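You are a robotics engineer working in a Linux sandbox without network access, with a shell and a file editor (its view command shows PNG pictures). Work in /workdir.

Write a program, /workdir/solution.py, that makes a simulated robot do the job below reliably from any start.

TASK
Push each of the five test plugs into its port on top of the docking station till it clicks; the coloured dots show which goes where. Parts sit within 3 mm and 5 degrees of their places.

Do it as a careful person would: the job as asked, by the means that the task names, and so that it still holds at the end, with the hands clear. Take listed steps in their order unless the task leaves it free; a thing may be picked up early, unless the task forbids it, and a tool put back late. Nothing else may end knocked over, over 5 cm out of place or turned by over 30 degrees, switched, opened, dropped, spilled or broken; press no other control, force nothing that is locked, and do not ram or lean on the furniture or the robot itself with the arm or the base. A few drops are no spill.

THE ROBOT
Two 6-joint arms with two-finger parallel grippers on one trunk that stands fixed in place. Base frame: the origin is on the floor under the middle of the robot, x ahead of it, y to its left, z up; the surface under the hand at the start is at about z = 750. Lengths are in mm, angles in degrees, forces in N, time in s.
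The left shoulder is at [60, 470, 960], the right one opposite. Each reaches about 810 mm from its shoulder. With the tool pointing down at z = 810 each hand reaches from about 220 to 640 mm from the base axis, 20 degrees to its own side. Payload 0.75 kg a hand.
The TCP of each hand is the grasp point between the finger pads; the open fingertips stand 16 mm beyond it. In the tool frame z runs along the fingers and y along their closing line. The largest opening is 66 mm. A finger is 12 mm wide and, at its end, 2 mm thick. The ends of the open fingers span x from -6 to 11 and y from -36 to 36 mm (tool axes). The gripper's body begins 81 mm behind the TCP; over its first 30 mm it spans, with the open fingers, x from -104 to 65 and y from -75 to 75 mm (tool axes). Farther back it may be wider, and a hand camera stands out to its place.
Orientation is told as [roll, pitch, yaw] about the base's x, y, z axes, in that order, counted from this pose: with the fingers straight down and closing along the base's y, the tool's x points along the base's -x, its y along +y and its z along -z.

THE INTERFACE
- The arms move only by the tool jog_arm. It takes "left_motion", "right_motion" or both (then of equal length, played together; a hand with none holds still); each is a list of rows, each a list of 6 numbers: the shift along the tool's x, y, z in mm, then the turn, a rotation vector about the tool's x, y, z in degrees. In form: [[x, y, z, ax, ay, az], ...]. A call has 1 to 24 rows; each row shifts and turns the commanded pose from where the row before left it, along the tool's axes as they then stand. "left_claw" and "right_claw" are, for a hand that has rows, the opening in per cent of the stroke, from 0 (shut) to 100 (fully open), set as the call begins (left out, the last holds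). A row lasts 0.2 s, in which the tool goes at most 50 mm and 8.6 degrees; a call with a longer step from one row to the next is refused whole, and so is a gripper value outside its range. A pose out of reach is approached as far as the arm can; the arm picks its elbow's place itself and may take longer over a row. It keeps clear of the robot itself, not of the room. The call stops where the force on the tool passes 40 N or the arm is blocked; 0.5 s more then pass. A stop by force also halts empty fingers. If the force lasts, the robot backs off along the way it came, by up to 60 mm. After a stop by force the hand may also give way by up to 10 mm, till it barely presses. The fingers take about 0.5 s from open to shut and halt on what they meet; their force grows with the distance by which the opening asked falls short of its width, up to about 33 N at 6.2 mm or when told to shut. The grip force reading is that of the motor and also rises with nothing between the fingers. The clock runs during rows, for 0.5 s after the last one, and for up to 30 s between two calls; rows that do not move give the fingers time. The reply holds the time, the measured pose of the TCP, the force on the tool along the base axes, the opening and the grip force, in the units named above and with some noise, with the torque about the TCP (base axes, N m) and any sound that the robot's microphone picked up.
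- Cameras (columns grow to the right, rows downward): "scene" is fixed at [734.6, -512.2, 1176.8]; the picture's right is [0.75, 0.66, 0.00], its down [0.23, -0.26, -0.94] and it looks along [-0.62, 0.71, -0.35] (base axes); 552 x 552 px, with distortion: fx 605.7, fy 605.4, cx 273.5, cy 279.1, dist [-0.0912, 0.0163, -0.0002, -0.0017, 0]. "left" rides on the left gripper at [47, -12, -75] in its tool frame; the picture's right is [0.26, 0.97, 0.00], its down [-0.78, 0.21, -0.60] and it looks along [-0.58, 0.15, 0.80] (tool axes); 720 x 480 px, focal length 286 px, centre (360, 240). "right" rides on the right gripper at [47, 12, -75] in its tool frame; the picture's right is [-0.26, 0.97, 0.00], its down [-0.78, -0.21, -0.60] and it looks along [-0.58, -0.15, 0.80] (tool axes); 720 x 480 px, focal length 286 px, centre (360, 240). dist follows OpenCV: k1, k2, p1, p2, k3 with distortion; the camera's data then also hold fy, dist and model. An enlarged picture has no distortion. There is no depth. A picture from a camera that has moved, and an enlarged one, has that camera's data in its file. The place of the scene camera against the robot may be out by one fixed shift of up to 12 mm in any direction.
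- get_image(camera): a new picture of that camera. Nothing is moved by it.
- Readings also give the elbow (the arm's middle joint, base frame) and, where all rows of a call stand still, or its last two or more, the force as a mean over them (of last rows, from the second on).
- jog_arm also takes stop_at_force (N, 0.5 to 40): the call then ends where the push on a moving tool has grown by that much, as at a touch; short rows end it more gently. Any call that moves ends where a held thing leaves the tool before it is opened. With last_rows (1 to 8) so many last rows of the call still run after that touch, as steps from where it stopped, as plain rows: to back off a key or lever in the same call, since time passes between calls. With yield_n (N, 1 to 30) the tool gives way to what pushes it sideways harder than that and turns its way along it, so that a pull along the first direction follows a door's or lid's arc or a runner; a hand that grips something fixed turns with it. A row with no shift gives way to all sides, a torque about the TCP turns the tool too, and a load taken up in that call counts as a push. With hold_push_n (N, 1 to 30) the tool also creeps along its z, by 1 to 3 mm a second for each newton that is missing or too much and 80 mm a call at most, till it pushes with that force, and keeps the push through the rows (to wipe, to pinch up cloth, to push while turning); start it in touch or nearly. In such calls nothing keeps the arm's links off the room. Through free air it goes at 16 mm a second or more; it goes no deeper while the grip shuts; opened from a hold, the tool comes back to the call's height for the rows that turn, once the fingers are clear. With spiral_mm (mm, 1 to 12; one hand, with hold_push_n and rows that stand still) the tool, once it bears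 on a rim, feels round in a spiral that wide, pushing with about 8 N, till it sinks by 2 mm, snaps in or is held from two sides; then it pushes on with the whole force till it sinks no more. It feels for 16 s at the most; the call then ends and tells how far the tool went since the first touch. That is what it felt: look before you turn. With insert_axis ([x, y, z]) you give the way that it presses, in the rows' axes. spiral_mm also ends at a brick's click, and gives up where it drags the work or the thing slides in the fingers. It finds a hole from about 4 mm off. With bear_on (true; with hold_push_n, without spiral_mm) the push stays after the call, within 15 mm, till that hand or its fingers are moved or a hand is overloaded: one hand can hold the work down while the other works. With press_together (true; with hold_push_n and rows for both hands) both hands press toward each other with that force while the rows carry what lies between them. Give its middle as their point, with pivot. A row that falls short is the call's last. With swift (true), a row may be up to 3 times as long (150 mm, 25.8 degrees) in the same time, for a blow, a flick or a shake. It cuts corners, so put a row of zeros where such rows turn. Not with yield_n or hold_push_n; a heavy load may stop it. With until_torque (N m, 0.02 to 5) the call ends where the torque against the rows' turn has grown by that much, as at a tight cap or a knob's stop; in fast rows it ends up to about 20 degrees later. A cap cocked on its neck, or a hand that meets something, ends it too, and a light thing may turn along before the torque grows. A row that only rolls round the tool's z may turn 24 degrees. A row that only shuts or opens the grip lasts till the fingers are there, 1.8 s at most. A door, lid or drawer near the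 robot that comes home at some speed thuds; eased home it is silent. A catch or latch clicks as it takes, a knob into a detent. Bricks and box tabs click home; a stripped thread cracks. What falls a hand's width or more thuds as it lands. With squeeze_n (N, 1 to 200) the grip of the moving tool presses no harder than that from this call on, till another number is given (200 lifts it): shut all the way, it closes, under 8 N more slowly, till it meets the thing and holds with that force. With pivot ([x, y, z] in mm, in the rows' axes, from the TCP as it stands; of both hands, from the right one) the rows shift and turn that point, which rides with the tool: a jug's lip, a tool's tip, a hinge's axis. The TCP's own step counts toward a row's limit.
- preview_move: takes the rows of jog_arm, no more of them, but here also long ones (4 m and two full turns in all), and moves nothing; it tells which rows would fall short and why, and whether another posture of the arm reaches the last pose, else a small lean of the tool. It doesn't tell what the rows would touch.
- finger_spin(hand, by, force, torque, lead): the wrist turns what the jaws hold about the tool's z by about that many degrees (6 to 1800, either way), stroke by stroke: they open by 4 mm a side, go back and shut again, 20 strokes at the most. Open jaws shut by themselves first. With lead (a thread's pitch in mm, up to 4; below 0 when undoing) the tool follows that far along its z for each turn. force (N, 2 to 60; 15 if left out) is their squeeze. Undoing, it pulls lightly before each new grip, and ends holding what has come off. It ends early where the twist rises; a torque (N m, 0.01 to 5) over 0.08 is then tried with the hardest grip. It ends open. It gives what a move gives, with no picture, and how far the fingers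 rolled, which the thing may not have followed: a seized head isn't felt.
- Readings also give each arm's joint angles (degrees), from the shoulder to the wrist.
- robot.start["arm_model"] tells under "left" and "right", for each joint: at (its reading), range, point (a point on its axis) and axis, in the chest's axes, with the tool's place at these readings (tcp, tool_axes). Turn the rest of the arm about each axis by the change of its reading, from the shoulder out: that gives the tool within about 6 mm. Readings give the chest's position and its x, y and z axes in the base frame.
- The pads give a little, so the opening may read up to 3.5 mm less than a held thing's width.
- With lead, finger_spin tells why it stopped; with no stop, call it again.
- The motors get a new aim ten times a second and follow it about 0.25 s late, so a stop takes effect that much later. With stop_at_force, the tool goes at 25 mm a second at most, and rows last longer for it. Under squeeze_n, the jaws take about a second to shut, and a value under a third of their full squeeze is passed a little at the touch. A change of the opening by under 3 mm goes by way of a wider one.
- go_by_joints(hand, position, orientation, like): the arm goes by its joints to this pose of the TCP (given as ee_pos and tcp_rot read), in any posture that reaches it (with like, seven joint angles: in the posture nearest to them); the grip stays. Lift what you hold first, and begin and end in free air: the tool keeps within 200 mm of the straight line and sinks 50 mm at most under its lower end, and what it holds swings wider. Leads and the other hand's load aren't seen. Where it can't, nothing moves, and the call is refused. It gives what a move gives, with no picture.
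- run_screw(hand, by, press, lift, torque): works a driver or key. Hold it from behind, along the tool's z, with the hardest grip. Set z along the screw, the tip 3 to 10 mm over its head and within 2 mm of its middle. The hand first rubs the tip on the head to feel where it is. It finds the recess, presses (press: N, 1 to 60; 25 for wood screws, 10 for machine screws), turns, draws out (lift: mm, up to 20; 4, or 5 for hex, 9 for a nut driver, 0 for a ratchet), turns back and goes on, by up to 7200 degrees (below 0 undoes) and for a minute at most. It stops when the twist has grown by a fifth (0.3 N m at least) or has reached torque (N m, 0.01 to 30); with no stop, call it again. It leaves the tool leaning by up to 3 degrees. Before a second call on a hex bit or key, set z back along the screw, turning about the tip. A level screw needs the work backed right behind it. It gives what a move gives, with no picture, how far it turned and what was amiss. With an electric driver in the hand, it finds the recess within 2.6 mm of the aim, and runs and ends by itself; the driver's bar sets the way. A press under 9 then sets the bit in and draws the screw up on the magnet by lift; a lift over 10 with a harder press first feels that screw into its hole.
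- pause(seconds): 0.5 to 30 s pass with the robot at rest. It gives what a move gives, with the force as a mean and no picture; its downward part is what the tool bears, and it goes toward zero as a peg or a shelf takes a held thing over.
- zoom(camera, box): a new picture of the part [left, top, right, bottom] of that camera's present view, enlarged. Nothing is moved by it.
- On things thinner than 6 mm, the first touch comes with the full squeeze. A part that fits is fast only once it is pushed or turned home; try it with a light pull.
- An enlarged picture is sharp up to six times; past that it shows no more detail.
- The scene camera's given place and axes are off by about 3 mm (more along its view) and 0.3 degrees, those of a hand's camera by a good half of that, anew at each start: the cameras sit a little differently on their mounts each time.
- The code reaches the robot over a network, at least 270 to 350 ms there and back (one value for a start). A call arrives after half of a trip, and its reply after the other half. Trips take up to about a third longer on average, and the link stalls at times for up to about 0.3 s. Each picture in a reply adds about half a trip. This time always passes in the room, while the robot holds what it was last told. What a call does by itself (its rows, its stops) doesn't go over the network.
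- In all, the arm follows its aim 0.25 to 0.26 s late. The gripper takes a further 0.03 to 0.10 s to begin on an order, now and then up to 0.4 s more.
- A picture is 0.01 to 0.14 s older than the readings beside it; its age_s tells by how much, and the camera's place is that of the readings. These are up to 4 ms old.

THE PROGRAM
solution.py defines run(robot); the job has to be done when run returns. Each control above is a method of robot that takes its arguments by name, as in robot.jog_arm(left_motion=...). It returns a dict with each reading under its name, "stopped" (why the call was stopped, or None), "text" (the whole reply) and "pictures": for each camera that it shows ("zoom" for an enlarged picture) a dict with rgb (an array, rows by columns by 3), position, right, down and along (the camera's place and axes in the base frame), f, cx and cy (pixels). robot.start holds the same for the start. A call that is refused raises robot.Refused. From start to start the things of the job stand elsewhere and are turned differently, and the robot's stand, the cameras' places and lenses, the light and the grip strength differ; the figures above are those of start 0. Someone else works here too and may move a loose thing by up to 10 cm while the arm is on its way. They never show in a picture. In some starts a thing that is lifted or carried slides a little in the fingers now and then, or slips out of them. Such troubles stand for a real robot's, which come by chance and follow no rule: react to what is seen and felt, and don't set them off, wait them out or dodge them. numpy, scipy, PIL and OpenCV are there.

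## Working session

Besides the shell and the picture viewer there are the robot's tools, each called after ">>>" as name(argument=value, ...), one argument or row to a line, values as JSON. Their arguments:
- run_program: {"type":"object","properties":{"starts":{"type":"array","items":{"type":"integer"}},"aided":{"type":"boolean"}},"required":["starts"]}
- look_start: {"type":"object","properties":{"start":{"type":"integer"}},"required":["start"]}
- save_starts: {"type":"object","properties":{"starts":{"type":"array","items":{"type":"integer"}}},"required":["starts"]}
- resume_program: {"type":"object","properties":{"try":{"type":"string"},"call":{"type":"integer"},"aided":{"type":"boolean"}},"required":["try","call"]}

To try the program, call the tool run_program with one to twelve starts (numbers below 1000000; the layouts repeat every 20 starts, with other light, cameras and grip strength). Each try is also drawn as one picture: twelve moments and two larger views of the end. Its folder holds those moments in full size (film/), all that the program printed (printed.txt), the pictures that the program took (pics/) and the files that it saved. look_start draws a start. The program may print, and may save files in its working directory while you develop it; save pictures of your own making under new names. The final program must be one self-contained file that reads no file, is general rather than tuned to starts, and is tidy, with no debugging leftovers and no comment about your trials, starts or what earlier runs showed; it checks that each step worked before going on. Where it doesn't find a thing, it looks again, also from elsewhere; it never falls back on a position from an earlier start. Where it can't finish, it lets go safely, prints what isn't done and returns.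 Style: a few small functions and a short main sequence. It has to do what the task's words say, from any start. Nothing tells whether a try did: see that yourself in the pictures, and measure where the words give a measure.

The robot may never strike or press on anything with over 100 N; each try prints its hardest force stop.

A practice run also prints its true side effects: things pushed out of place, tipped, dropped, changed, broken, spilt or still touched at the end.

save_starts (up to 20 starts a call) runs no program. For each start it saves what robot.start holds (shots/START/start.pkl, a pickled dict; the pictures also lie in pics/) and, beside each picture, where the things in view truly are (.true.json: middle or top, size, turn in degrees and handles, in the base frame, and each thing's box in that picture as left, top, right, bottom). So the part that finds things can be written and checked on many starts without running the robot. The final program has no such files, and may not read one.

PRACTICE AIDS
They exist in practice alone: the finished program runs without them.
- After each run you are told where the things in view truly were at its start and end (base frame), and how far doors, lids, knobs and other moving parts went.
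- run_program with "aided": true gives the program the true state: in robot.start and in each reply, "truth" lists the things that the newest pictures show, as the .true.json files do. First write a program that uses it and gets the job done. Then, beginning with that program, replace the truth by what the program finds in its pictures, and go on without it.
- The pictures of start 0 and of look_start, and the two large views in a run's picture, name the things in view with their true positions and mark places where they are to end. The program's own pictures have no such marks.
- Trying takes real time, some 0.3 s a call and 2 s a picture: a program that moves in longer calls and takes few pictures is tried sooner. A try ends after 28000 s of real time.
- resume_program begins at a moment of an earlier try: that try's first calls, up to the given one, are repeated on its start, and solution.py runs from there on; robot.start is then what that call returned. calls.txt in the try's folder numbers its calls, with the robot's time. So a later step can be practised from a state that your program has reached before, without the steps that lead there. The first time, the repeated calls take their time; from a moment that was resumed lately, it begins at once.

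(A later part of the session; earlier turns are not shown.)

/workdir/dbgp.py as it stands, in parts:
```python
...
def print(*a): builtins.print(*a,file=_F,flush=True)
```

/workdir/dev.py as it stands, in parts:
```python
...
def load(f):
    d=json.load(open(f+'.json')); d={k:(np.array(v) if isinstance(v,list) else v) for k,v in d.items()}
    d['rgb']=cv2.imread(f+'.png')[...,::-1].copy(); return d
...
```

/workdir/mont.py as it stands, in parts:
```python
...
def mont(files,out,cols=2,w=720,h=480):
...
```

```bash
cd /workdir; cat src/p3_arm.py src/p4_plan.py src/p5_cell.py src/dbg.py e4.py
```

```text
# ---------------------------------------------------------------- the arms

JOINTS = [0, 1, 3, 4, 5, 6]
STICTION = np.array([0.17, 0.85, 0.28, 0.13, 0.16, 0.13])
STROKE = 66.0


class Chain:
    """The kinematics of one arm: three joints that place the wrist and three that turn it."""

    def __init__(self, model, chest):
        self.axes = unit(np.array(model["axis"])[JOINTS]) @ chest[:3, :3].T
        self.points = apply(chest, np.array(model["point"])[JOINTS])
        tool_axes = Rotation.from_matrix(np.array(model["tool_axes"]).T).as_matrix()
        self.tool = chest @ frame(tool_axes, model["tcp"])
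        self.limits = np.array(model["range"])[JOINTS]
        self.axes, self.points, self.tool = self.links(-np.array(model["at"])[JOINTS])
        self.shoulder, elbow, wrist = self.points[[1, 2, 4]]
        self.upper, self.fore = norm(elbow - self.shoulder), norm(wrist - elbow)
        self.wrist = apply(inv(self.tool), wrist)
        self.zero = self.arm_angles(self.links([0, 0, 90, 0, 0, 0])[1][4]) + [0, 0, 90]
        roll, pitch = self.axes[3:5]
        self.basis = Rotation.from_matrix(np.c_[roll, pitch, np.cross(roll, pitch)]).as_matrix()

    def links(self, q):
        T, axes, points = np.eye(4), [], []
        for axis, point, R in zip(self.axes, self.points, turn(self.axes * np.array(q)[:, None])):
            axes.append(T[:3, :3] @ axis)
            points.append(apply(T, point))
            T = T @ frame(R, point - R @ point)
        return np.array(axes), np.array(points), T @ self.tool

    def forward(self, q):
        return self.links(q)[2]

    def stretch(self, pose):
        """How far the wrist is from the shoulder."""
        return norm(apply(pose, self.wrist) - self.shoulder)

    def arm_angles(self, wrist):
        d, a, b = wrist - self.shoulder, self.upper, self.fore
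        r = norm(d)
        lift, bend = np.arccos(np.clip([(a * a + r * r - b * b) / (2 * a * r),
                                        (a * a + b * b - r * r) / (2 * a * b)], -1, 1))
        return np.degrees([np.arctan2(d[1], d[0]), np.arcsin(d[2] / r) + lift, bend])

    def inverse(self, pose):
        q = (self.arm_angles(apply(pose, self.wrist)) - self.zero) * [self.axes[0, 2], -1, -1]
        R = turn(self.axes[:3] * q[:, None])
        rest = (R[0] @ R[1] @ R[2]).T @ pose[:3, :3] @ self.tool[:3, :3].T
        return np.r_[q, Rotation.from_matrix(self.basis.T @ rest @ self.basis).as_euler("XYX", degrees=True)]


class Hand:
    """One arm with its gripper and camera. Its poses are the calibrated ones."""

    def __init__(self, robot, name):
        start = robot.start
        self.robot, self.name = robot, name
        self.side = 1 if name == "left" else -1
        self.chain = Chain(start["arm_model"][name], frame(np.array(start["chest axes"]).T, start["chest position"]))
        self.mount = inv(self.read_pose(start)) @ camera_pose(start["pictures"][name])
        self.errors = np.zeros(9)           # of the six joint readings and of the camera's place
        self.lead = np.zeros(6)             # how far the motors' aims are ahead of the joints
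        self.q = self.chain.inverse(self.read_pose(start))
        self.width = start[name + "_width"]
        self.sounds = ""

    def read_pose(self, reply):
        R = Rotation.from_euler("xyz", reply[self.name + "_tcp_rot"], degrees=True).as_matrix()
        return frame(R @ DOWN, reply[self.name + "_ee_pos"])

    @property
    def pose(self):
        return self.chain.forward(self.q + self.errors[:6])

    def camera(self, q, errors):
        return self.chain.forward(q + errors[:6]) @ shift(*errors[6:]) @ self.mount

    def joints_for(self, pose):
        return self.chain.inverse(pose) - self.errors[:6]

    def look(self, at=None, span=None):
        """A picture; if a point is given, enlarged to show `span` mm around it."""
        if at is None:
            picture = self.robot.get_image(camera=self.name)["pictures"][self.name]
        else:
            picture = self.robot.zoom(camera=self.name, box=self.zoom_box(at, span))["pictures"]["zoom"]
        q = self.chain.inverse(camera_pose(picture) @ inv(self.mount))
        self.lead, self.q = self.lead - (q - self.q), q
        view = View(picture, self.camera(q, self.errors))
        keep(self, view, picture)  #D
        return view

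    def zoom_box(self, point, span):
        whole = self.robot.start["pictures"][self.name]
        size = np.array(np.shape(whole["rgb"])[1::-1])
        c = apply(inv(self.camera(self.q, self.errors)), point)
        half = size / 2 * np.clip(span * whole["f"] / max(c[2], 1.0) / size[1], 1 / 6, 0.9)
        middle = np.clip(c[:2] / max(c[2], 1.0) * whole["f"] + [whole["cx"], whole["cy"]], half, size - half)
        return [int(round(x)) for x in np.r_[middle - half, middle + half]]

    def jog(self, rows, **options):
        reply = self.robot.jog_arm(**{self.name + "_motion": rows}, **options)
        self.q = self.chain.inverse(self.read_pose(reply))
        self.width, self.force = reply[self.name + "_width"], np.array(reply[self.name + "_force"])
        self.sounds += " ".join(line for line in reply["text"].splitlines() if "sound" in line or "click" in line)
        note(self, reply, len(rows), options)  #D
        return reply

    def follow(self, path, **options):
        """Runs through joint angles, a row each, aiming ahead by what friction holds back.
        Returns why it was stopped, if it was."""
        aims, last = [self.q + self.lead], self.q
        for q in path:
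            moving = abs(q - last) > 0.02
            self.lead = np.where(moving, np.sign(q - last) * STICTION, self.lead)
            last = np.where(moving, q, last)
            aims.append(q + self.lead)
        for first in range(0, len(path), 24):
            poses, before = [self.chain.forward(q) for q in aims[first:first + 25]], self.q
            steps = [inv(a) @ b for a, b in zip(poses, poses[1:])]
            stopped = self.jog([np.r_[D[:3, 3], rotvec(D)].tolist() for D in steps], **options)["stopped"]
            if stopped:
                self.lead = np.zeros(6)
                return stopped
        slid = (abs(self.q - before) > 0.25) & (np.sign(self.q - before) == np.sign(self.lead))
        self.lead = np.where(slid, self.lead, np.clip(aims[-1] - self.q, -STICTION, STICTION))
        return None

    def line(self, goal, pace=8.0, **options):
        """Moves straight, `pace` mm a row."""
        here = self.pose
        step = gap(goal, here)
        count = int(max(norm(step[3:]) / pace, norm(step[:3]) / 4)) + 1
        path = [self.joints_for(nudged(here, step * t)) for t in np.arange(1, count + 1) / count]
        return self.follow(path, **options)

    def swing(self, goal, **options):
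        """Moves by the joints to a far pose, gently at both ends."""
        q = self.joints_for(goal)
        count = int((abs(q - self.q) / [2.2, 2.6, 3, 4, 4, 4.4]).max()) + 2
        while True:
            ease = (1 - np.cos(np.pi * np.arange(count + 1) / count)) / 2
            path = [self.q + (q - self.q) * t for t in ease]
            poses = [self.chain.forward(p) for p in path]
            steps = np.array([gap(a, b) for a, b in zip(poses, poses[1:])])
            if norm(steps[:, :3], axis=1).max() < 7 and norm(steps[:, 3:], axis=1).max() < 36:
                return self.follow(path[1:], **options)
            count += 1

    def settle(self, goal, point=(0, 0, 16), within=1.0, tries=4):
        """Corrects the pose until this point of the tool is where the goal has it."""
        for _ in range(tries):
            miss = apply(goal, point) - apply(self.pose, point)
            trace('   miss', miss, gap(goal, self.pose)[:3])  #D
            if norm(miss * [1, 1, 0.6]) < within and norm(gap(goal, self.pose)[:3]) < 1.2:
                return True
            self.line(goal)
        return False

    def grip(self, opening, wait=3, **options):
        claw = {self.name + "_claw": float(np.clip(100 * opening / STROKE, 0, 100))}
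        self.jog([[0.0] * 6] * wait, **claw, **options)


def calibrate(hands, sightings, dock):
    """Fits the hands' errors and the dock's place to all sightings of the dock; returns the dock."""
    def unpack(x):
        return {hand: x[9 * i:9 * i + 9] for i, hand in enumerate(hands)}, nudged(dock, np.r_[0, 0, x[-4:]])

    def misfit(x):
        errors, place = unpack(x)
        seen = [weight @ gap(hand.camera(q, errors[hand]) @ in_camera, place) for hand, q, in_camera, weight in sightings]
        usual = [e / [0.8, 1, 2, 2.5, 2.5, 3.5, 1.2, 1.2, 1.2] for e in errors.values()]
        return np.concatenate(seen + usual + [[(place[2, 3] - TABLE_Z - DOCK_HEIGHT) / 1.0]])

    start = np.concatenate([hand.errors for hand in hands] + [np.zeros(4)])
    fit = least_squares(misfit, start, loss="soft_l1", f_scale=2.5)
    errors, dock = unpack(fit.x)
    for hand in hands:
        hand.errors = errors[hand]
    trace('calibrated', [h.errors for h in hands], dock[:3, 3], rotvec(dock), 'cost', fit.cost, len(sightings))  #D
    return dock


def sighting(hand, view, pose, info):
    """What calibrate needs of one fit of the dock, allowing for the arm's unmodelled play."""
    spread = inv(info) + np.diag(np.square([0.2, 0.2, 0.2, 0.7, 0.7, 0.7]))
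    return hand, hand.q, inv(view.pose) @ pose, np.linalg.cholesky(inv(spread)).T


# ---------------------------------------------------------------- planning

PLATFORM = (shift(-118, 0, 540), np.array([300.0, 700.0, 300.0]))
TABLE = (shift(500, 0, TABLE_Z - 500), np.array([2000.0, 2000.0, 500.0]))
MAX_STRETCH = 599.0
HOVER = 30.0
Plan = namedtuple("Plan", "cost hand grasp opening target")


def shell(low, high, pitch):
    """Points on the faces of a box."""
    axes = [np.linspace(a, b, int((b - a) / pitch) + 2) for a, b in zip(low, high)]
    grid = np.stack(np.meshgrid(*axes), -1).reshape(-1, 3)
    return grid[((grid == low) | (grid == high)).any(1)]


def finger_points():
    """One finger, with y counted from its pad."""
    z = np.array([16, 12, 8, 4, 0, -6, -12, -20, -28, -36, -44, -52, -60, -70, -80.0])
    back, front, thick = (np.interp(-z, [-16, 0, 20, 40, 55, 80], values) for values in (
        [-5.5, -10, -17, -23, -27, -20], [5.5, 11, 18, 25, 30, 20], [2, 7, 16, 25, 27, 27]))
    return np.vstack([shell([a, 0, h], [b, t, h], 7)[:, :] for h, a, b, t in zip(z, back, front, thick)])


FINGER = np.unique(finger_points(), axis=0)
BODY = np.vstack([shell([-35, -77, -112], [35, 77, -80], 14), shell([35, -22, -95], [68, 22, -68], 11),
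                  shell([-114, -32, -152], [-58, 32, -103], 14), shell([-38, -35, -240], [38, 35, -112], 22)])


def distance(points, boxes):
    """From the nearest point to the nearest box; below zero inside."""
    least = np.inf
    for pose, half in boxes:
        d = abs((points - pose[:3, 3]) @ pose[:3, :3]) - half
        least = min(least, (norm(np.maximum(d, 0), axis=1) + np.minimum(d.max(1), 0)).min())
    return least


def room(tool, opening, boxes):
    """The clearance of the fingers from everything but the table, and that of the gripper's body."""
    finger = FINGER + [0, opening / 2, 0]
    fingers = apply(tool, np.vstack([finger, finger * [1, -1, 1]]))
    return distance(fingers, boxes), distance(apply(tool, BODY), boxes + [TABLE])


def plug_box(name, pose):
    (w, t, length), tip = KINDS[name].body, KINDS[name].tip[2]
    return pose @ shift(z=(length - tip) / 2), np.array([w, t, length + tip]) / 2


def dock_boxes(dock):
    return [(dock @ shift(z=-43), np.array([15, 125, 43.0])), (dock @ shift(z=-84), np.array([45, 85, 2.0])),
            (dock @ shift(z=-68), np.array([21, 76, 18.0]))]


def rack_boxes(rack):
    return [(rack @ shift(z=3), np.array([100, 26, 3.0])), (rack @ shift(z=11), np.array([97, 12, 11.0]))]


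def port_pose(dock, name):
    """Where the plug is when it is home."""
    return dock @ shift(y=KINDS[name].port_y) @ spin(z=90)


def lying(pose):
    return pose[2, 2] < 0.7


def strain(hand, tool, opening, boxes):
    """How awkward it is to work at this pose of the tool; infinite if it cannot be done."""
    stretch = max(hand.chain.stretch(tool), hand.chain.stretch(shift(z=HOVER) @ tool) - 2)
    if stretch > MAX_STRETCH:
        return np.inf
    q = hand.joints_for(tool)
    if (q < hand.chain.limits[:, 0] + 9).any() or (q > hand.chain.limits[:, 1] - 7).any() or q[4] < 14 or abs(q[3]) > 115:
        return np.inf
    fingers, body = room(tool, opening, boxes)
    if fingers < 0.5 or body < 7:
        return np.inf
    return (max(stretch - 570, 0) / 12) ** 2 + max(7 - fingers, 0) ** 2 / 5 + max(25 - body, 0) ** 2 / 60 + max(28 - q[4], 0) / 4


def grasps(name, pose, leans):
    """Poses of the tool in the plug's frame, with the width held. The tool leans about its closing
    line, and towards its camera if the lean is positive."""
    w, t, length = KINDS[name].body
    sides = np.arange(0, 360, 90.0 if name != "white" else 30.0)
    if name == "white" and lying(pose):
        sides = np.degrees(np.arctan2(pose[2, 1], pose[2, 0])) + np.array([0.0])
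    for side, lean in itertools.product(sides, leans):
        about = spin(z=side)
        if abs((pose @ about)[2, 1]) > 0.4:
            continue
        width, depth = (w, t) if side % 180 and name != "white" else (t, w)
        R = (about @ spin(y=lean))[:3, :3] @ DOWN
        R = (about @ spin(z=180) @ spin(y=-lean))[:3, :3] @ DOWN
        grasp = frame(R, [0, 0, length - 10]) @ shift(z=-8)
        ends = apply(pose @ grasp, [[x, y, 16] for x in (-5.5, 5.5) for y in (-width / 2 - 5, width / 2 + 5)])
        lift = max(TABLE_Z + 1.2 - ends[:, 2].min(), 0)
        yield inv(pose) @ shift(z=lift) @ pose @ grasp, width, lean


def plan_direct(hands, name, pose, dock, boxes):
    """The easiest way to take the plug and put it into its port with one grasp, or None."""
    port, best = port_pose(dock, name), None
    for grasp, width, lean in grasps(name, pose, (-10, 0, 10, 20, 30, 38, 45, 50, 55)):
        for hand in hands:
            cost, opening = min((strain(hand, pose @ grasp, width + spare, boxes) + (20 - spare) / 4, width + spare)
                                for spare in (20, 13, 8))
            cost += (lean / 25) ** 2 + (lean < 0)
            for about in range(0, 360, 15 if name == "white" else 180) if cost < (best.cost if best else np.inf) else ():
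                target = port @ spin(z=about)
                total = cost + strain(hand, target @ grasp, width + 10, boxes)
                if total < (best.cost if best else np.inf):
                    best = Plan(total, hand, grasp, opening, target)
    return best


# ---------------------------------------------------------------- the work place

TRAVEL_Z = 925.0


def viewpoint(hand, point, away, swivel=0.0, lean=0.0):
    """A pose from which the tool points at the point from `away` mm, leaning out as far as it must."""
    d = np.asarray(point) - hand.chain.shoulder
    outward = spin(z=np.degrees(np.arctan2(d[1], d[0])))
    for lean in np.arange(lean, 65, 5):
        pose = shift(*point) @ outward @ spin(y=-lean) @ spin(z=swivel) @ frame(DOWN) @ shift(z=-away)
        if hand.chain.stretch(pose) < 585:
            break
    return pose


class Cell:
    """The two hands and what is known of the things on the table."""

    def __init__(self, robot):
        self.hands = [Hand(robot, "left"), Hand(robot, "right")]
        self.dock = self.rack = None
        self.sightings, self.plugs, self.seated = [], {}, []

    def boxes(self, but=None):
        boxes = [PLATFORM] + [plug_box(name, pose) for name, pose in self.plugs.items() if name != but]
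        boxes += dock_boxes(self.dock) if self.dock is not None else []
        return boxes + (rack_boxes(self.rack) if self.rack is not None else [])

    def rise(self, hand, height=TRAVEL_Z):
        """Lifts the hand straight up, drawing it in where the arm is too short for that."""
        if hand.pose[2, 3] < height - 15:
            hand.line(self.above(hand, hand.pose, height), pace=20)

    def above(self, hand, pose, height=TRAVEL_Z):
        pose = shift(z=max(height - pose[2, 3], 0)) @ pose
        inward = unit((hand.chain.shoulder - pose[:3, 3]) * [1, 1, 0])
        return shift(*inward * max(hand.chain.stretch(pose) - 592, 0) * 1.1) @ pose

    def park(self, hand):
        rest = shift(330, hand.side * 400, 1020) @ spin(z=-hand.side * 15) @ frame(DOWN)
        if norm(gap(rest, hand.pose)) > 40:
            self.rise(hand)
            hand.swing(rest)

    def travel(self, hand, goal):
        """Goes to the goal over the top of everything, with the other hand out of the way."""
        self.park(self.hands[hand is self.hands[0]])
        self.rise(hand)
        hand.swing(self.above(hand, goal))
        if goal[2, 3] < TRAVEL_Z:
            hand.line(goal, pace=15)

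    def see_dock(self, hand, slack=45):
        """Takes a picture of the dock and improves the calibration with it."""
        expected = self.dock if self.dock is not None else shift(400, -120, TABLE_Z + DOCK_HEIGHT)
        view = hand.look()
        found = find_dock(view, expected, slack)
        trace('dock', hand.name, found and gap(found[0], expected))  #D
        if found:
            self.sightings.append(sighting(hand, view, *found))
            level = frame(turn([0, 0, rotvec(found[0])[2]]), found[0][:3, 3] * [1, 1, 0] + expected[:3, 3] * UP)
            self.dock = calibrate(self.hands, self.sightings, level if self.dock is None else self.dock)
        return bool(found)

    def learn_dock(self):
        left, right = self.hands
        for hand, y in (right, -120), (right, -250), (right, 0), (left, 150), (left, 0):
            self.travel(hand, viewpoint(hand, [400, y, 836], 170, -hand.side * -45))
            if self.see_dock(hand, 400):
                break
        else:
            raise Failed("the docking station was not found")
        for hand in right, left:
            for y, swivel, lean in (0, 50, 0), (30, 0, 30), (-20, 80, 20):
                point = apply(self.dock, [0, y * -hand.side + 25 * (hand is left), 0])
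                self.travel(hand, viewpoint(hand, point, 105, hand.side * swivel, lean))
                self.see_dock(hand)


import pickle as _pk, time as _tm
_F = open('dbg.txt', 'w'); _PICS = []; _T = {'t': 0, 'tag': ''}
np.set_printoptions(precision=2, suppress=True, linewidth=200)
def trace(*a):
    print('%6.1f' % _T['t'], *[round(float(x), 2) if isinstance(x, (float, np.floating)) else x for x in a], file=_F, flush=True)
def keep(hand, view, picture, **more):
    n = len(_PICS); _PICS.append(n)
    _pk.dump(dict(hand=hand.name, q=hand.q, tool=hand.pose, pose=view.pose, errors=hand.errors, mount=hand.mount, width=hand.width, t=_T['t'], tag=_T['tag'], truth=_T.get('truth'),
                  picture={**{k: v for k, v in picture.items() if k != 'rgb'}, 'png': cv2.imencode('.png', picture['rgb'])[1]}), open('view%03d.pkl' % n, 'wb'))
    trace('   [view %d %s f=%d]' % (n, hand.name, view.f))
def note(hand, reply, n, options):
    _T['t'] = reply['time']
    if reply.get('truth'): _T['truth'] = reply['truth']
    extra = [l for l in reply['text'].splitlines() if not l.startswith(('time', 'left_', 'right_', 'chest', 'left joints', 'right joints'))]
    trace('      jog', hand.name[0], n, options or '', hand.pose[:3, 3], 'F', hand.force, 'w', hand.width, reply['stopped'] or '', ' | '.join(extra))

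def true_pose(t):
    name=t['name'].split()[0]; k=KINDS[name]
    R=turn([0,0,t['yaw']])@turn([t['tilt'],0,0])
    return name,frame(R,t['centre'])@shift(z=-(k.body[2]-k.tip[2])/2)
def tell(name):
    trace('TRUTH',[t for t in _T['truth'] if t['name'].startswith(name)])
def run(robot):
    th=robot.start['truth']; cell=Cell(robot)
    cell.learn_dock()
    d=[t for t in th if 'dock' in t['name']][0]; M=cell.dock@inv(shift(*d['centre'][:2],836))
    cell.plugs={n:M@p for n,p in (true_pose(t) for t in th if t['name'].endswith('plug'))}
    k=[t for t in th if 'rack' in t['name']][0]; cell.rack=M@shift(*k['centre'][:2],750)@spin(z=k['yaw'])
    for n in KINDS:
        pose=cell.plugs[n]; _T['tag']=n+' table'
        plan=plan_direct(cell.hands,n,pose,cell.dock,cell.boxes(n))
        if plan is None: continue
        h=plan.hand; o=cell.hands[h is cell.hands[0]]; G=plan.grasp; K=KINDS[n]
        trace('=====',n,h.name,plan.cost,plan.opening,G[:3,3],G[:3,2])
        h.grip(50,1)
        cell.travel(h,shift(z=HOVER)@pose@G)
        h.look(apply(pose,[0,0,8]),70)
        h.grip(plan.opening,1)
        h.line(shift(z=6)@pose@G); h.settle(shift(z=6)@pose@G); h.line(pose@G,pace=3)
        h.look(apply(pose,[0,0,8]),60)
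        h.grip(0,5); tell(n)
        _T['tag']=n+' held'
        h.line(shift(z=25)@h.pose,pace=4)
        h.look(apply(h.pose@inv(G),[0,0,8]),50); tell(n)
        cell.travel(h,shift(z=K.tip[2]+12)@plan.target@G)
        h.settle(shift(z=K.tip[2]+12)@plan.target@G)
        _T['tag']=n+' over'
        h.look(); h.look(apply(h.pose@inv(G),[0,0,0]),60); tell(n)
        P=apply(h.pose@inv(G),[0,0,5])
        for sw,away in ((0,230),):
            _T['tag']=n+' other'
            o.swing(viewpoint(o,P,away,0,60)); o.look(P,80)
        cell.park(o)
        goal=shift(z=K.tip[2]+2)@plan.target@G; tip=apply(inv(G),[0,0,-K.tip[2]])
        h.line(goal,pace=3); h.settle(goal,tip,0.4,8); _T['tag']=n+' over'
        h.look(apply(h.pose@inv(G),[0,0,0]),60); tell(n)
        axis=(-G[2,:3]).tolist()
        h.jog([[0.]*6]*2,hold_push_n=20,spiral_mm=5,insert_axis=axis); h.lead*=0
        _T['tag']=n+' in'
        h.look(apply(h.pose@inv(G),[0,0,0]),60); tell(n)
        h.grip(h.width+12,4); cell.plugs[n]=plan.target
        h.line(shift(z=30)@h.pose); h.look(apply(plan.target,[0,0,10]),70); tell(n)
```

```bash
cd /workdir; grep -n -E "=====|spiral|TRUTH|view|miss" runs/006_start5/dbg.txt | cut -c1-420 | head -150
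```

```text
3:   5.0    [view 0 right f=285]
7:   9.0    [view 1 right f=285]
11:  14.9    [view 2 right f=285]
15:  21.3    [view 3 right f=285]
21:  34.6    [view 4 left f=285]
25:  41.1    [view 5 left f=285]
29:  47.8    [view 6 left f=285]
32:  47.8 ===== green left 0.77 35.0 [ 0.    2.74 25.52] [-0.   -0.34 -0.94]
37:  64.2    [view 7 left f=819]
40:  67.7    miss [-1.17  0.81 -0.41] [-0.13  0.22 -0.31]
42:  68.8    miss [0.5  0.38 1.34] [ 0.08 -0.23 -0.19]
44:  70.0    miss [2.05 0.29 2.06] [-0.14 -0.43  0.22]
46:  71.1    miss [ 1.36 -0.21  2.23] [-0.23 -0.17  0.15]
49:  73.4    [view 8 left f=815]
51:  76.0 TRUTH [{'name': 'green network test plug', 'centre': [435.0, 289.0, 771.0], 'size': [15.0, 14.0, 43.0], 'yaw': -30.0, 'tilt': 0, 'foot_top_z': [750.0, 793.0]}]
53:  78.3    [view 9 left f=969]
54:  78.3 TRUTH [{'name': 'green network test plug', 'centre': [435.0, 292.0, 793.0], 'size': [15.0, 14.0, 43.0], 'yaw': -30.0, 'tilt': 1, 'foot_top_z': [771.0, 815.0]}]
59:  92.8    miss [-1.63  0.03 -2.18] [ 0.31 -0.   -0.33]
61:  93.9    miss [0.3  0.25 1.65] [-0.1  -0.01  0.36]
63:  95.0    miss [-2.47 -1.89  1.96] [-0.08 -0.02 -0.33]
65:  96.2    miss [2.03 0.36 0.31] [-0.18 -0.21  0.32]
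67:  97.3    [view 10 left f=285]
68:  97.3    [view 11 left f=842]
69:  97.3 TRUTH [{'name': 'green network test plug', 'centre': [360.0, -47.0, 867.0], 'size': [15.0, 14.0, 43.0], 'yaw': 90.0, 'tilt': 1, 'foot_top_z': [845.0, 888.0]}]
72: 109.7    [view 12 right f=1651]
76: 122.0    miss [-1.24  0.87 -2.11] [ 0.41  0.16 -0.22]
78: 123.2    miss [ 0.22  0.39 -0.06] [ 0.13  0.05 -0.1 ]
80: 124.3    miss [ 0.71 -0.34 -0.1 ] [-0.17 -0.14  0.09]
82: 125.4    miss [-0.28  0.16  0.14] [ 0.23  0.05 -0.17]
83: 125.4    [view 13 left f=842]
84: 125.4 TRUTH [{'name': 'green network test plug', 'centre': [361.0, -47.0, 857.0], 'size': [15.0, 14.0, 43.0], 'yaw': 90.0, 'tilt': 1, 'foot_top_z': [836.0, 879.0]}]
85: 133.9       jog l 2 {'hold_push_n': 20, 'spiral_mm': 5, 'insert_axis': [0.34202014332566866, -0.0, 0.9396926207859083]} [359.76 -44.03 865.17] F [ 1.3 -7.   4.2] w 13.9 stopped in row 2 (left hand): it sank and bears again, or is held from two sides; the commanded pose is now the measured one the left tool went since the first touch: [-2.8, 1.1, -12.8] | heard: snap | stopped in row 2 (left hand): it sank and bea
86: 133.9    [view 14 left f=842]
87: 133.9 TRUTH [{'name': 'green network test plug', 'centre': [360.0, -47.0, 845.0], 'size': [15.0, 14.0, 43.0], 'yaw': 90.0, 'tilt': 2, 'foot_top_z': [823.0, 866.0]}]
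90: 138.0    [view 15 left f=787]
91: 138.0 TRUTH [{'name': 'green network test plug', 'centre': [360.0, -47.0, 845.0], 'size': [15.0, 14.0, 43.0], 'yaw': 90.0, 'tilt': 1, 'foot_top_z': [823.0, 866.0]}]
92: 138.0 ===== yellow left 0.07 32.0 [ 0.  0. 26.] [ 0.  0. -1.]
97: 148.6    [view 16 left f=901]
100: 152.3    miss [-1.69 -0.63 -0.68] [ 0.2  -0.12 -0.2 ]
102: 153.5    miss [ 0.49 -0.61  1.  ] [ 0.03 -0.01  0.22]
104: 154.7    [view 17 left f=832]
106: 157.4 TRUTH [{'name': 'yellow video test plug', 'centre': [349.0, 195.0, 769.0], 'size': [21.0, 12.0, 37.0], 'yaw': -152.0, 'tilt': 2, 'foot_top_z': [750.0, 787.0]}]
108: 159.8    [view 18 left f=993]
109: 159.8 TRUTH [{'name': 'yellow video test plug', 'centre': [347.0, 196.0, 791.0], 'size': [21.0, 12.0, 37.0], 'yaw': -152.0, 'tilt': 2, 'foot_top_z': [772.0, 809.0]}]
113: 169.2    miss [-1.82 -0.89 -2.13] [ 0.05  0.2  -0.18]
115: 170.3    miss [2.42 1.86 0.95] [0.16 0.29 0.25]
117: 171.4    miss [-1.17 -1.64  1.54] [-0.14 -0.11 -0.18]
119: 172.5    miss [-0.06  0.8  -2.62] [-0.05  0.1   0.09]
121: 173.7    [view 19 left f=285]
122: 173.7    [view 20 left f=878]
123: 173.7 TRUTH [{'name': 'yellow video test plug', 'centre': [361.0, -2.0, 863.0], 'size': [21.0, 12.0, 37.0], 'yaw': -90.0, 'tilt': 1, 'foot_top_z': [844.0, 881.0]}]
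126: 185.8    [view 21 right f=1631]
130: 198.2    miss [-0.33 -1.58  0.03] [-0.03 -0.11 -0.21]
132: 199.3    miss [-1.38 -0.29 -0.61] [ 0.05 -0.01 -0.02]
134: 200.4    miss [ 0.47 -0.04  2.48] [-0.04  0.08  0.11]
136: 201.6    miss [ 0.71 -1.2  -0.18] [-0.44 -0.02  0.17]
138: 202.7    miss [ 0.01 -1.13 -0.39] [-0.33 -0.02 -0.13]
140: 203.8    miss [-0.48  0.45 -0.86] [ 0.37 -0.3  -0.21]
142: 204.9    miss [-1.44  1.02 -1.12] [ 0.17  0.49 -0.2 ]
144: 206.1    miss [ 0.49 -0.22  1.02] [ 0.04 -0.11  0.3 ]
146: 207.3    [view 22 left f=878]
147: 207.3 TRUTH [{'name': 'yellow video test plug', 'centre': [362.0, -3.0, 857.0], 'size': [21.0, 12.0, 37.0], 'yaw': -90.0, 'tilt': 0, 'foot_top_z': [839.0, 876.0]}]
148: 213.9       jog l 2 {'hold_push_n': 20, 'spiral_mm': 5, 'insert_axis': [-0.0, -0.0, 1.0]} [364.86  -1.19 862.5 ] F [  9.2 -13.4   6.7] w 10.7 stopped in row 2 (left hand): it sank and bears again, or is held from two sides; the commanded pose is now the measured one the left tool went since the first touch: [-2.7, 0.8, -8.8] | heard: snap | stopped in row 2 (left hand): it sank and bears again, or is held from t
149: 213.9    [view 23 left f=878]
150: 213.9 TRUTH [{'name': 'yellow video test plug', 'centre': [360.0, -4.0, 845.0], 'size': [21.0, 12.0, 37.0], 'yaw': -90.0, 'tilt': 0, 'foot_top_z': [827.0, 864.0]}]
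153: 218.2    [view 24 left f=812]
154: 218.2 TRUTH [{'name': 'yellow video test plug', 'centre': [360.0, -4.0, 845.0], 'size': [21.0, 12.0, 37.0], 'yaw': -90.0, 'tilt': 0, 'foot_top_z': [827.0, 864.0]}]
155: 218.2 ===== blue left 1.73 28.0 [-4.   -0.   23.93] [ 0.5  -0.   -0.87]
160: 230.2    [view 25 left f=761]
163: 233.8    miss [-0.26  1.03  0.3 ] [-0.04 -0.04  0.48]
165: 234.9    miss [0.13 0.   1.04] [ 0.05  0.11 -0.06]
167: 236.1    [view 26 left f=793]
169: 238.9 TRUTH [{'name': 'blue charging test plug', 'centre': [324.0, 141.0, 783.0], 'size': [14.0, 8.0, 34.0], 'yaw': -1.0, 'tilt': 1, 'foot_top_z': [765.0, 800.0]}]
171: 241.2    [view 27 left f=951]
172: 241.2 TRUTH [{'name': 'blue charging test plug', 'centre': [324.0, 143.0, 805.0], 'size': [14.0, 8.0, 34.0], 'yaw': 0.0, 'tilt': 1, 'foot_top_z': [788.0, 822.0]}]
177: 253.2    miss [-2.2   2.22 -2.31] [ 0.06  0.29 -0.15]
179: 254.3    miss [ 1.88 -1.18  7.58] [-0.23 -0.51  0.13]
181: 255.4    miss [ 1.43 -1.4   5.38] [-0.42 -0.43  0.06]
183: 256.4    miss [ 0.65 -0.84 -0.46] [-0.15  0.11  0.16]
185: 257.5    [view 28 left f=285]
186: 257.5    [view 29 left f=819]
187: 257.5 TRUTH [{'name': 'blue charging test plug', 'centre': [360.0, -90.0, 867.0], 'size': [14.0, 8.0, 34.0], 'yaw': -90.0, 'tilt': 1, 'foot_top_z': [849.0, 884.0]}]
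189: 264.1    [view 30 right f=1557]
193: 277.7    miss [-0.3   2.41 -5.81] [0.54 0.32 0.02]
195: 278.7    miss [-1.   0.9 -1.7] [0.32 0.05 0.17]
197: 279.8    miss [-0.98  0.18 -0.08] [-0.02  0.11 -0.47]
199: 280.9    miss [-0.77  0.41 -0.01] [ 0.35 -0.03 -0.17]
201: 282.1    miss [ 0.61 -0.97 -0.27] [-0.46  0.09  0.2 ]
203: 283.2    miss [ 0.41 -0.26  0.11] [ 0.28 -0.21 -0.36]
205: 284.2    miss [ 0.82 -0.87 -0.23] [-0.16 -0.06  0.21]
207: 285.3    miss [-0.05  0.36 -0.29] [0.02 0.12 0.31]
209: 286.4    [view 31 left f=819]
210: 286.4 TRUTH [{'name': 'blue charging test plug', 'centre': [359.0, -90.0, 853.0], 'size': [14.0, 8.0, 34.0], 'yaw': -90.0, 'tilt': 1, 'foot_top_z': [836.0, 870.0]}]
211: 291.6       jog l 2 {'hold_push_n': 20, 'spiral_mm': 5, 'insert_axis': [0.49999999999999994, -0.0, 0.8660254037844387]} [364.52 -90.3  862.44] F [0.5 1.4 3.9] w 6.6 stopped in row 2 (left hand): it sank and bears again, or is held from two sides; the commanded pose is now the measured one the left tool went since the first touch: [0.3, -2.0, -3.5] | heard: snap | stopped in row 2 (left hand): it sank and bears a
212: 291.6    [view 32 left f=819]
213: 291.6 TRUTH [{'name': 'blue charging test plug', 'centre': [360.0, -94.0, 847.0], 'size': [14.0, 8.0, 34.0], 'yaw': -90.0, 'tilt': 2, 'foot_top_z': [829.0, 864.0]}]
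216: 295.8    [view 33 left f=706]
217: 295.8 TRUTH [{'name': 'blue charging test plug', 'centre': [360.0, -94.0, 847.0], 'size': [14.0, 8.0, 34.0], 'yaw': -90.0, 'tilt': 1, 'foot_top_z': [829.0, 864.0]}]
218: 295.8 ===== red left 0.0 29.0 [ 0.  0. 29.] [ 0.  0. -1.]
223: 307.7    [view 34 left f=921]
226: 311.1    miss [-0.03  1.83 -0.9 ] [0.18 0.18 0.  ]
228: 312.2    miss [ 0.34 -0.93  1.04] [-0.42 -0.03  0.13]
230: 313.3    miss [1.26 0.   1.4 ] [-0.01 -0.32 -0.19]
232: 314.4    miss [-0.55  0.08  1.01] [-0.02  0.07 -0.08]
234: 315.7    [view 35 left f=851]
236: 318.4 TRUTH [{'name': 'red usb test plug', 'centre': [404.0, 137.0, 785.0], 'size': [18.0, 9.0, 43.0], 'yaw': -2.0, 'tilt': 1, 'foot_top_z': [764.0, 807.0]}]
238: 320.8    [view 36 left f=1015]
239: 320.8 TRUTH [{'name': 'red usb test plug', 'centre': [404.0, 137.0, 806.0], 'size': [18.0, 9.0, 43.0], 'yaw': -2.0, 'tilt': 1, 'foot_top_z': [784.0, 827.0]}]
244: 331.7    miss [-1.27 -0.96 -0.97] [ 0.21  0.38 -0.04]
246: 332.8    miss [ 0.48 -0.61  1.38] [ 0.03  0.17 -0.14]
248: 333.9    miss [-0.42  1.02 -0.27] [-0.27 -0.22 -0.21]
250: 334.9    miss [-0.35 -0.61  2.84] [-0.39 -0.23  0.12]
252: 336.1    [view 37 left f=285]
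253: 336.1    [view 38 left f=895]
254: 336.1 TRUTH [{'name': 'red usb test plug', 'centre': [360.0, 40.0, 867.0], 'size': [18.0, 9.0, 43.0], 'yaw': 90.0, 'tilt': 0, 'foot_top_z': [846.0, 889.0]}]
257: 348.3    [view 39 right f=1651]
261: 361.0    miss [-2.02 -0.13 -6.99] [ 0.5   0.39 -0.01]
263: 362.1    miss [-0.43 -0.57  1.86] [-0.07  0.06  0.01]
265: 363.4    miss [ 0.38 -0.01  0.02] [-0.07 -0.23 -0.02]
266: 363.4    [view 40 left f=895]
267: 363.4 TRUTH [{'name': 'red usb test plug', 'centre': [361.0, 40.0, 861.0], 'size': [18.0, 9.0, 43.0], 'yaw': 90.0, 'tilt': 0, 'foot_top_z': [839.0, 882.0]}]
268: 368.4       jog l 2 {'hold_push_n': 20, 'spiral_mm': 5, 'insert_axis': [-0.0, -0.0, 1.0]} [364.59  42.77 866.56] F [-1.1  2.9  0.9] w 7.7 stopped in row 2 (left hand): it sank and bears again, or is held from two sides; the commanded pose is now the measured one the left tool went since the first touch: [0.1, -0.4, -4.3] | heard: snap | stopped in row 2 (left hand): it sank and bears again, or is held from two s
269: 368.4    [view 41 left f=895]
270: 368.4 TRUTH [{'name': 'red usb test plug', 'centre': [360.0, 38.0, 848.0], 'size': [18.0, 9.0, 43.0], 'yaw': 90.0, 'tilt': 0, 'foot_top_z': [827.0, 870.0]}]
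273: 372.6    [view 42 left f=830]
274: 372.6 TRUTH [{'name': 'red usb test plug', 'centre': [360.0, 38.0, 848.0], 'size': [18.0, 9.0, 43.0], 'yaw': 90.0, 'tilt': 0, 'foot_top_z': [827.0, 870.0]}]
275: 372.6 ===== white left 4.09 31.0 [ 0.   11.93 23.14] [-0.   -0.77 -0.64]
281: 388.2    [view 43 left f=913]
284: 391.8    miss [ 1.65  0.4  -0.86] [-0.09 -0.17 -0.17]
286: 392.9    miss [-0.12 -0.3   0.81] [ 0.09 -0.29 -0.19]
288: 394.2    [view 44 left f=846]
290: 396.9 TRUTH [{'name': 'white audio test plug', 'centre': [387.0, 269.0, 756.0], 'size': [11.0, 11.0, 42.0], 'yaw': 166.0, 'tilt': 90, 'foot_top_z': [749.0, 763.0]}]
292: 399.2    [view 45 left f=979]
293: 399.2 TRUTH [{'name': 'white audio test plug', 'centre': [383.0, 270.0, 776.0], 'size': [11.0, 11.0, 42.0], 'yaw': 166.0, 'tilt': 90, 'foot_top_z': [769.0, 783.0]}]
298: 411.4    miss [-2.86  1.14 -2.18] [ 0.26 -0.11  0.14]
300: 412.5    miss [1.95 0.17 1.88] [-0.27  0.11 -0.  ]
302: 413.8    miss [-0.91 -1.51  2.52] [-0.24 -0.13 -0.15]
304: 414.9    miss [0.6  0.91 1.14] [-0.02 -0.11  0.16]
306: 415.9    [view 46 left f=285]
307: 415.9    [view 47 left f=820]
308: 415.9 TRUTH [{'name': 'white audio test plug', 'centre': [354.0, -135.0, 859.0], 'size': [11.0, 11.0, 42.0], 'yaw': 77.0, 'tilt': 1, 'foot_top_z': [838.0, 880.0]}]
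310: 421.5    [view 48 right f=1631]
313: 427.2    miss [-1.68  0.89 -4.67] [0.09 0.53 0.2 ]
315: 428.4    miss [-1.83  2.07 -4.72] [0.35 0.61 0.23]
317: 429.5    miss [-1.95  1.87 -4.72] [0.36 0.61 0.13]
319: 430.7    miss [-1.06  1.37 -4.64] [ 0.67  0.02 -0.07]
321: 431.7    miss [-0.9   1.14 -4.73] [0.5  0.31 0.34]
323: 432.8    miss [-0.85  1.1  -4.74] [0.44 0.34 0.26]
325: 433.9    miss [-0.5   0.72 -4.41] [ 0.56 -0.24 -0.48]
327: 435.0    miss [-0.42  0.56 -4.33] [0.11 0.41 0.08]
```

```bash
cd /workdir; cat mont.py; cat t8.py; cat dev.py; cat shots/5/pics/*left*.true.json | head -c 2500; ls runs/006_start5
```

```text
import sys,cv2,numpy as np,os
def mont(files,out,cols=2,w=720,h=480):
    ims=[]
    for f in files:
        im=cv2.imread(f) if isinstance(f,str) else f
        s=min(w/im.shape[1],h/im.shape[0]); im=cv2.resize(im,None,fx=s,fy=s,interpolation=cv2.INTER_AREA if s<1 else cv2.INTER_CUBIC)
        c=np.zeros((h,w,3),np.uint8); c[:im.shape[0],:im.shape[1]]=im[:h,:w]
        if isinstance(f,str): cv2.putText(c,os.path.basename(f)[:-4],(3,14),0,.5,(0,255,255),1)
        ims.append(c)
    while len(ims)%cols: ims.append(ims[0]*0)
    cv2.imwrite(out,np.vstack([np.hstack(ims[i:i+cols]) for i in range(0,len(ims),cols)]),[1,92])
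if __name__=='__main__':
    cols,w,h=map(int,sys.argv[1].split(','))
    mont(sys.argv[2:],'v/m.jpg',cols,w,h)
import pickle,json,time
exec(''.join(open(f'src/{p}.py').read() for p in ('p1_base','p2_see','p3_arm','p4_plan')))
np.set_printoptions(precision=2, suppress=True, linewidth=200)
def true_pose(t):
    name=t['name'].split()[0]; k=KINDS[name]
    R=turn([0,0,t['yaw']])@turn([t['tilt'],0,0])
    return name,frame(R,t['centre'])@shift(z=-(k.body[2]-k.tip[2])/2)
class Rb: pass
def layout(s):
    r=Rb(); r.start=pickle.load(open(f'shots/{s}/start.pkl','rb'))
    th=json.load(open(f'shots/{s}/pics/000_scene.true.json'))['things']
    plugs=dict(true_pose(t) for t in th if t['name'].endswith('plug'))
    d=[t for t in th if 'dock' in t['name']][0]; dock=shift(*d['centre'][:2],836)
    k=[t for t in th if 'rack' in t['name']][0]; rack=shift(*k['centre'][:2],750)@spin(z=k['yaw'])
    return r,plugs,dock,rack
if __name__=='__main__':
  for s in range(20):
    r,plugs,dock,rack=layout(s); hands=[Hand(r,'left'),Hand(r,'right')]; out=[]; t0=time.time()
    wd=-plugs['white'][:2,2]
    for n in KINDS:
        boxes=[PLATFORM]+dock_boxes(dock)+rack_boxes(rack)+[plug_box(m,p) for m,p in plugs.items() if m!=n]
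        p=plan_direct(hands,n,plugs[n],dock,boxes)
        out.append(n[0]+(': none      ' if p is None else ': %s %3.0f %4.1f '%(p.hand.name[0],np.degrees(np.arctan2(-p.grasp[2,0],-p.grasp[2,2])),p.cost)))
        plugs[n]=port_pose(dock,n)
    print(s,*out,'%.1f'%(time.time()-t0),wd)
import numpy as np, cv2, json, pickle
from scipy.spatial.transform import Rotation as Rot
from scipy.optimize import least_squares
np.set_printoptions(precision=2,suppress=True,linewidth=160)
def load(f):
    d=json.load(open(f+'.json')); d={k:(np.array(v) if isinstance(v,list) else v) for k,v in d.items()}
    d['rgb']=cv2.imread(f+'.png')[...,::-1].copy(); return d
def camR(p):
    R=np.array([p['right'],p['down'],p['along']]).T; u,_,v=np.linalg.svd(R); return u@v
def proj(p,X,R=None,t=None):
    R=camR(p) if R is None else R; t=p['position'] if t is None else t
    c=(np.asarray(X,float)-t)@R
    return np.stack([c[...,0]/c[...,2]*p['f']+p['cx'],c[...,1]/c[...,2]*p['f']+p['cy']],-1)
def back(p,uv,z,R=None,t=None):
    R=camR(p) if R is None else R; t=p['position'] if t is None else t
    uv=np.asarray(uv,float)
    d=np.stack([(uv[...,0]-p['cx'])/p['f'],(uv[...,1]-p['cy'])/p['f'],np.ones(uv.shape[:-1])],-1)@R.T
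    return t+d*((z-t[2])/d[...,2])[...,None]
{"time_s": 0.0, "things": [{"name": "red usb test plug", "centre": [404.0, 142.0, 784.0], "size": [18.0, 9.0, 43.0], "yaw": -1.0, "tilt": 0, "foot_top_z": [763.0, 806.0], "box": [168, 87, 189, 109]}, {"name": "yellow video test plug", "centre": [347.0, 198.0, 768.0], "size": [21.0, 12.0, 37.0], "yaw": -152.0, "tilt": 0, "foot_top_z": [750.0, 787.0], "box": [213, 43, 237, 69]}, {"name": "green network test plug", "centre": [430.0, 292.0, 771.0], "size": [15.0, 14.0, 43.0], "yaw": -30.0, "tilt": 0, "foot_top_z": [750.0, 793.0], "box": [289, 129, 306, 151]}, {"name": "blue charging test plug", "centre": [324.0, 144.0, 783.0], "size": [14.0, 8.0, 34.0], "yaw": -1.0, "tilt": 0, "foot_top_z": [765.0, 800.0], "box": [158, 11, 179, 30]}, {"name": "white audio test plug", "centre": [381.0, 271.0, 755.0], "size": [11.0, 11.0, 42.0], "yaw": 166.0, "tilt": 90, "foot_top_z": [750.0, 761.0], "box": [272, 88, 303, 107]}, {"name": "docking station", "centre": [360.0, -45.0, 797.0], "size": [250.0, 30.0, 78.0], "yaw": -90.0, "tilt": 0, "foot_top_z": [758.0, 836.0], "box": [0, 0, 131, 66]}, {"name": "test plug rack", "centre": [364.0, 143.0, 761.0], "size": [200.0, 52.0, 22.0], "yaw": -1.0, "tilt": 0, "foot_top_z": [750.0, 772.0], "box": [156, 0, 215, 138]}, {"name": "kitchen scale tare button", "centre": [584.0, -140.0, 769.0], "handles": [[584.0, -140.0, 771.0]], "moves": "slides", "axis": [0.0, 0.0, -1.0], "now": -0.0, "shut_open": [0.0, 2.0]}, {"name": "kitchen scale", "centre": [670.0, -85.0, 759.0], "size": [170.0, 220.0, 18.0], "yaw": -90.0, "tilt": 0, "foot_top_z": [750.0, 768.0], "box": [44, 246, 135, 267]}, {"name": "microfibre cloth", "centre": [613.0, 188.0, 753.0], "corners": [[708.0, 110.0, 753.0], [689.0, 286.0, 753.0], [512.0, 268.0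, 753.0], [532.0, 92.0, 753.0]], "top_z": 755.0, "box": [220, 177, 286, 256]}]}calls.txt
dbg.txt
film
film.png
pics
printed.txt
solution.py
view000.pkl
view001.pkl
view002.pkl
view003.pkl
view004.pkl
view005.pkl
view006.pkl
view007.pkl
view008.pkl
view009.pkl
view010.pkl
view011.pkl
view012.pkl
view013.pkl
view014.pkl
view015.pkl
view016.pkl
view017.pkl
view018.pkl
view019.pkl
view020.pkl
view021.pkl
view022.pkl
view023.pkl
view024.pkl
view025.pkl
view026.pkl
view027.pkl
view028.pkl
view029.pkl
view030.pkl
view031.pkl
view032.pkl
view033.pkl
view034.pkl
view035.pkl
view036.pkl
view037.pkl
view038.pkl
view039.pkl
view040.pkl
view041.pkl
view042.pkl
view043.pkl
view044.pkl
view045.pkl
view046.pkl
view047.pkl
view048.pkl
view049.pkl
view050.pkl
view051.pkl
```

```bash
cd /workdir; cat > lv.py <<'EOF'
import pickle,cv2,numpy as np,sys
from mont import mont
def lv(run,n):
    d=pickle.load(open(f'runs/{run}/view{n:03d}.pkl','rb')); d['picture']['rgb']=cv2.imdecode(d['picture']['png'],1); return d
def show(run,ns,cols=3,w=600,h=400,out='v/m.jpg'):
    ims=[]
    for n in ns:
        d=lv(run,n); im=d['picture']['rgb'][...,::-1].copy(); cv2.putText(im,f"{n} {d['tag']}",(5,25),0,.8,(0,255,255),2); ims.append(im)
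    mont(ims,out,cols,w,h)
if __name__=='__main__':
    c,w,h=map(int,sys.argv[2].split(','))
    show(sys.argv[1],[int(a) for a in sys.argv[3:]],c,w,h)
EOF
python3 lv.py 006_start5 3,600,400 7 8 9 10 11 12 13 14 15; grep -n spiral runs/006_start5/dbg.txt | tail -1 | cut -c1-900; python3 -c "
from lv import *
d=lv('006_start5',7); print(d['picture']['rgb'].shape, {k:v for k,v in d['picture'].items() if k not in('rgb','png')})"
```

```text
331: 453.9       jog l 2 {'hold_push_n': 20, 'spiral_mm': 5, 'insert_axis': [0.7660444431189779, 1.6514000832979033e-17, 0.6427876096865391]} [ 324.65 -133.56  778.07] F [ 6.4 -6.5 12.5] w 9.8  the left tool went since the first touch: [-28.2, -3.9, -102.0] | stops so far: 1
(480, 720, 3) {'position': array([464.4, 363.3, 873.9]), 'right': array([ 0.9638, -0.2298, -0.1348]), 'down': array([-0.0085, -0.5323,  0.8465]), 'along': array([-0.2663, -0.8148, -0.5151]), 'f': 819.1, 'cx': 338.5, 'cy': 568.4, 'age_s': 0.045}
```

View /workdir/v/m.jpg

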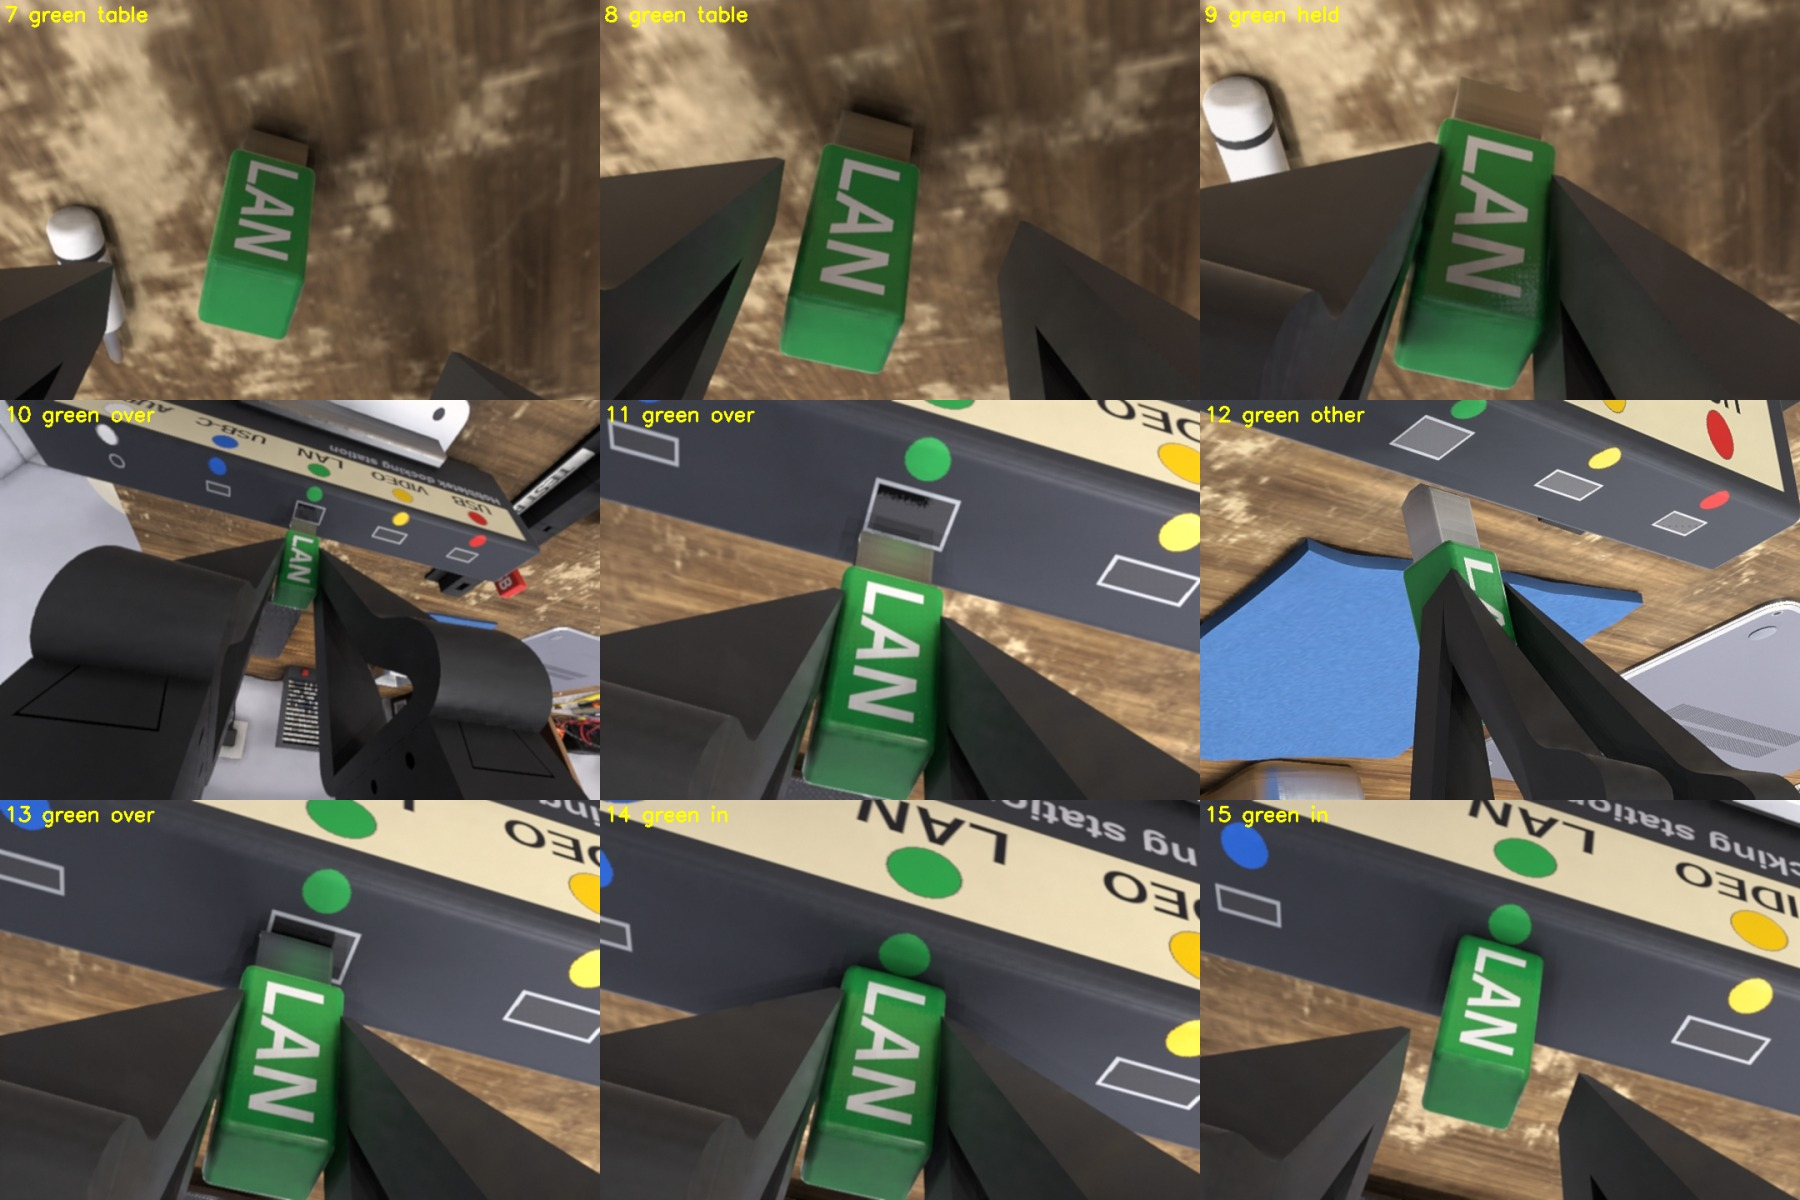

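```bash
cd /workdir; python3 lv.py 006_start5 4,480,320 17 20 21 24 26 29 30 33 35 38 39 42 44 45 47 48
```

```text
(no output)
```

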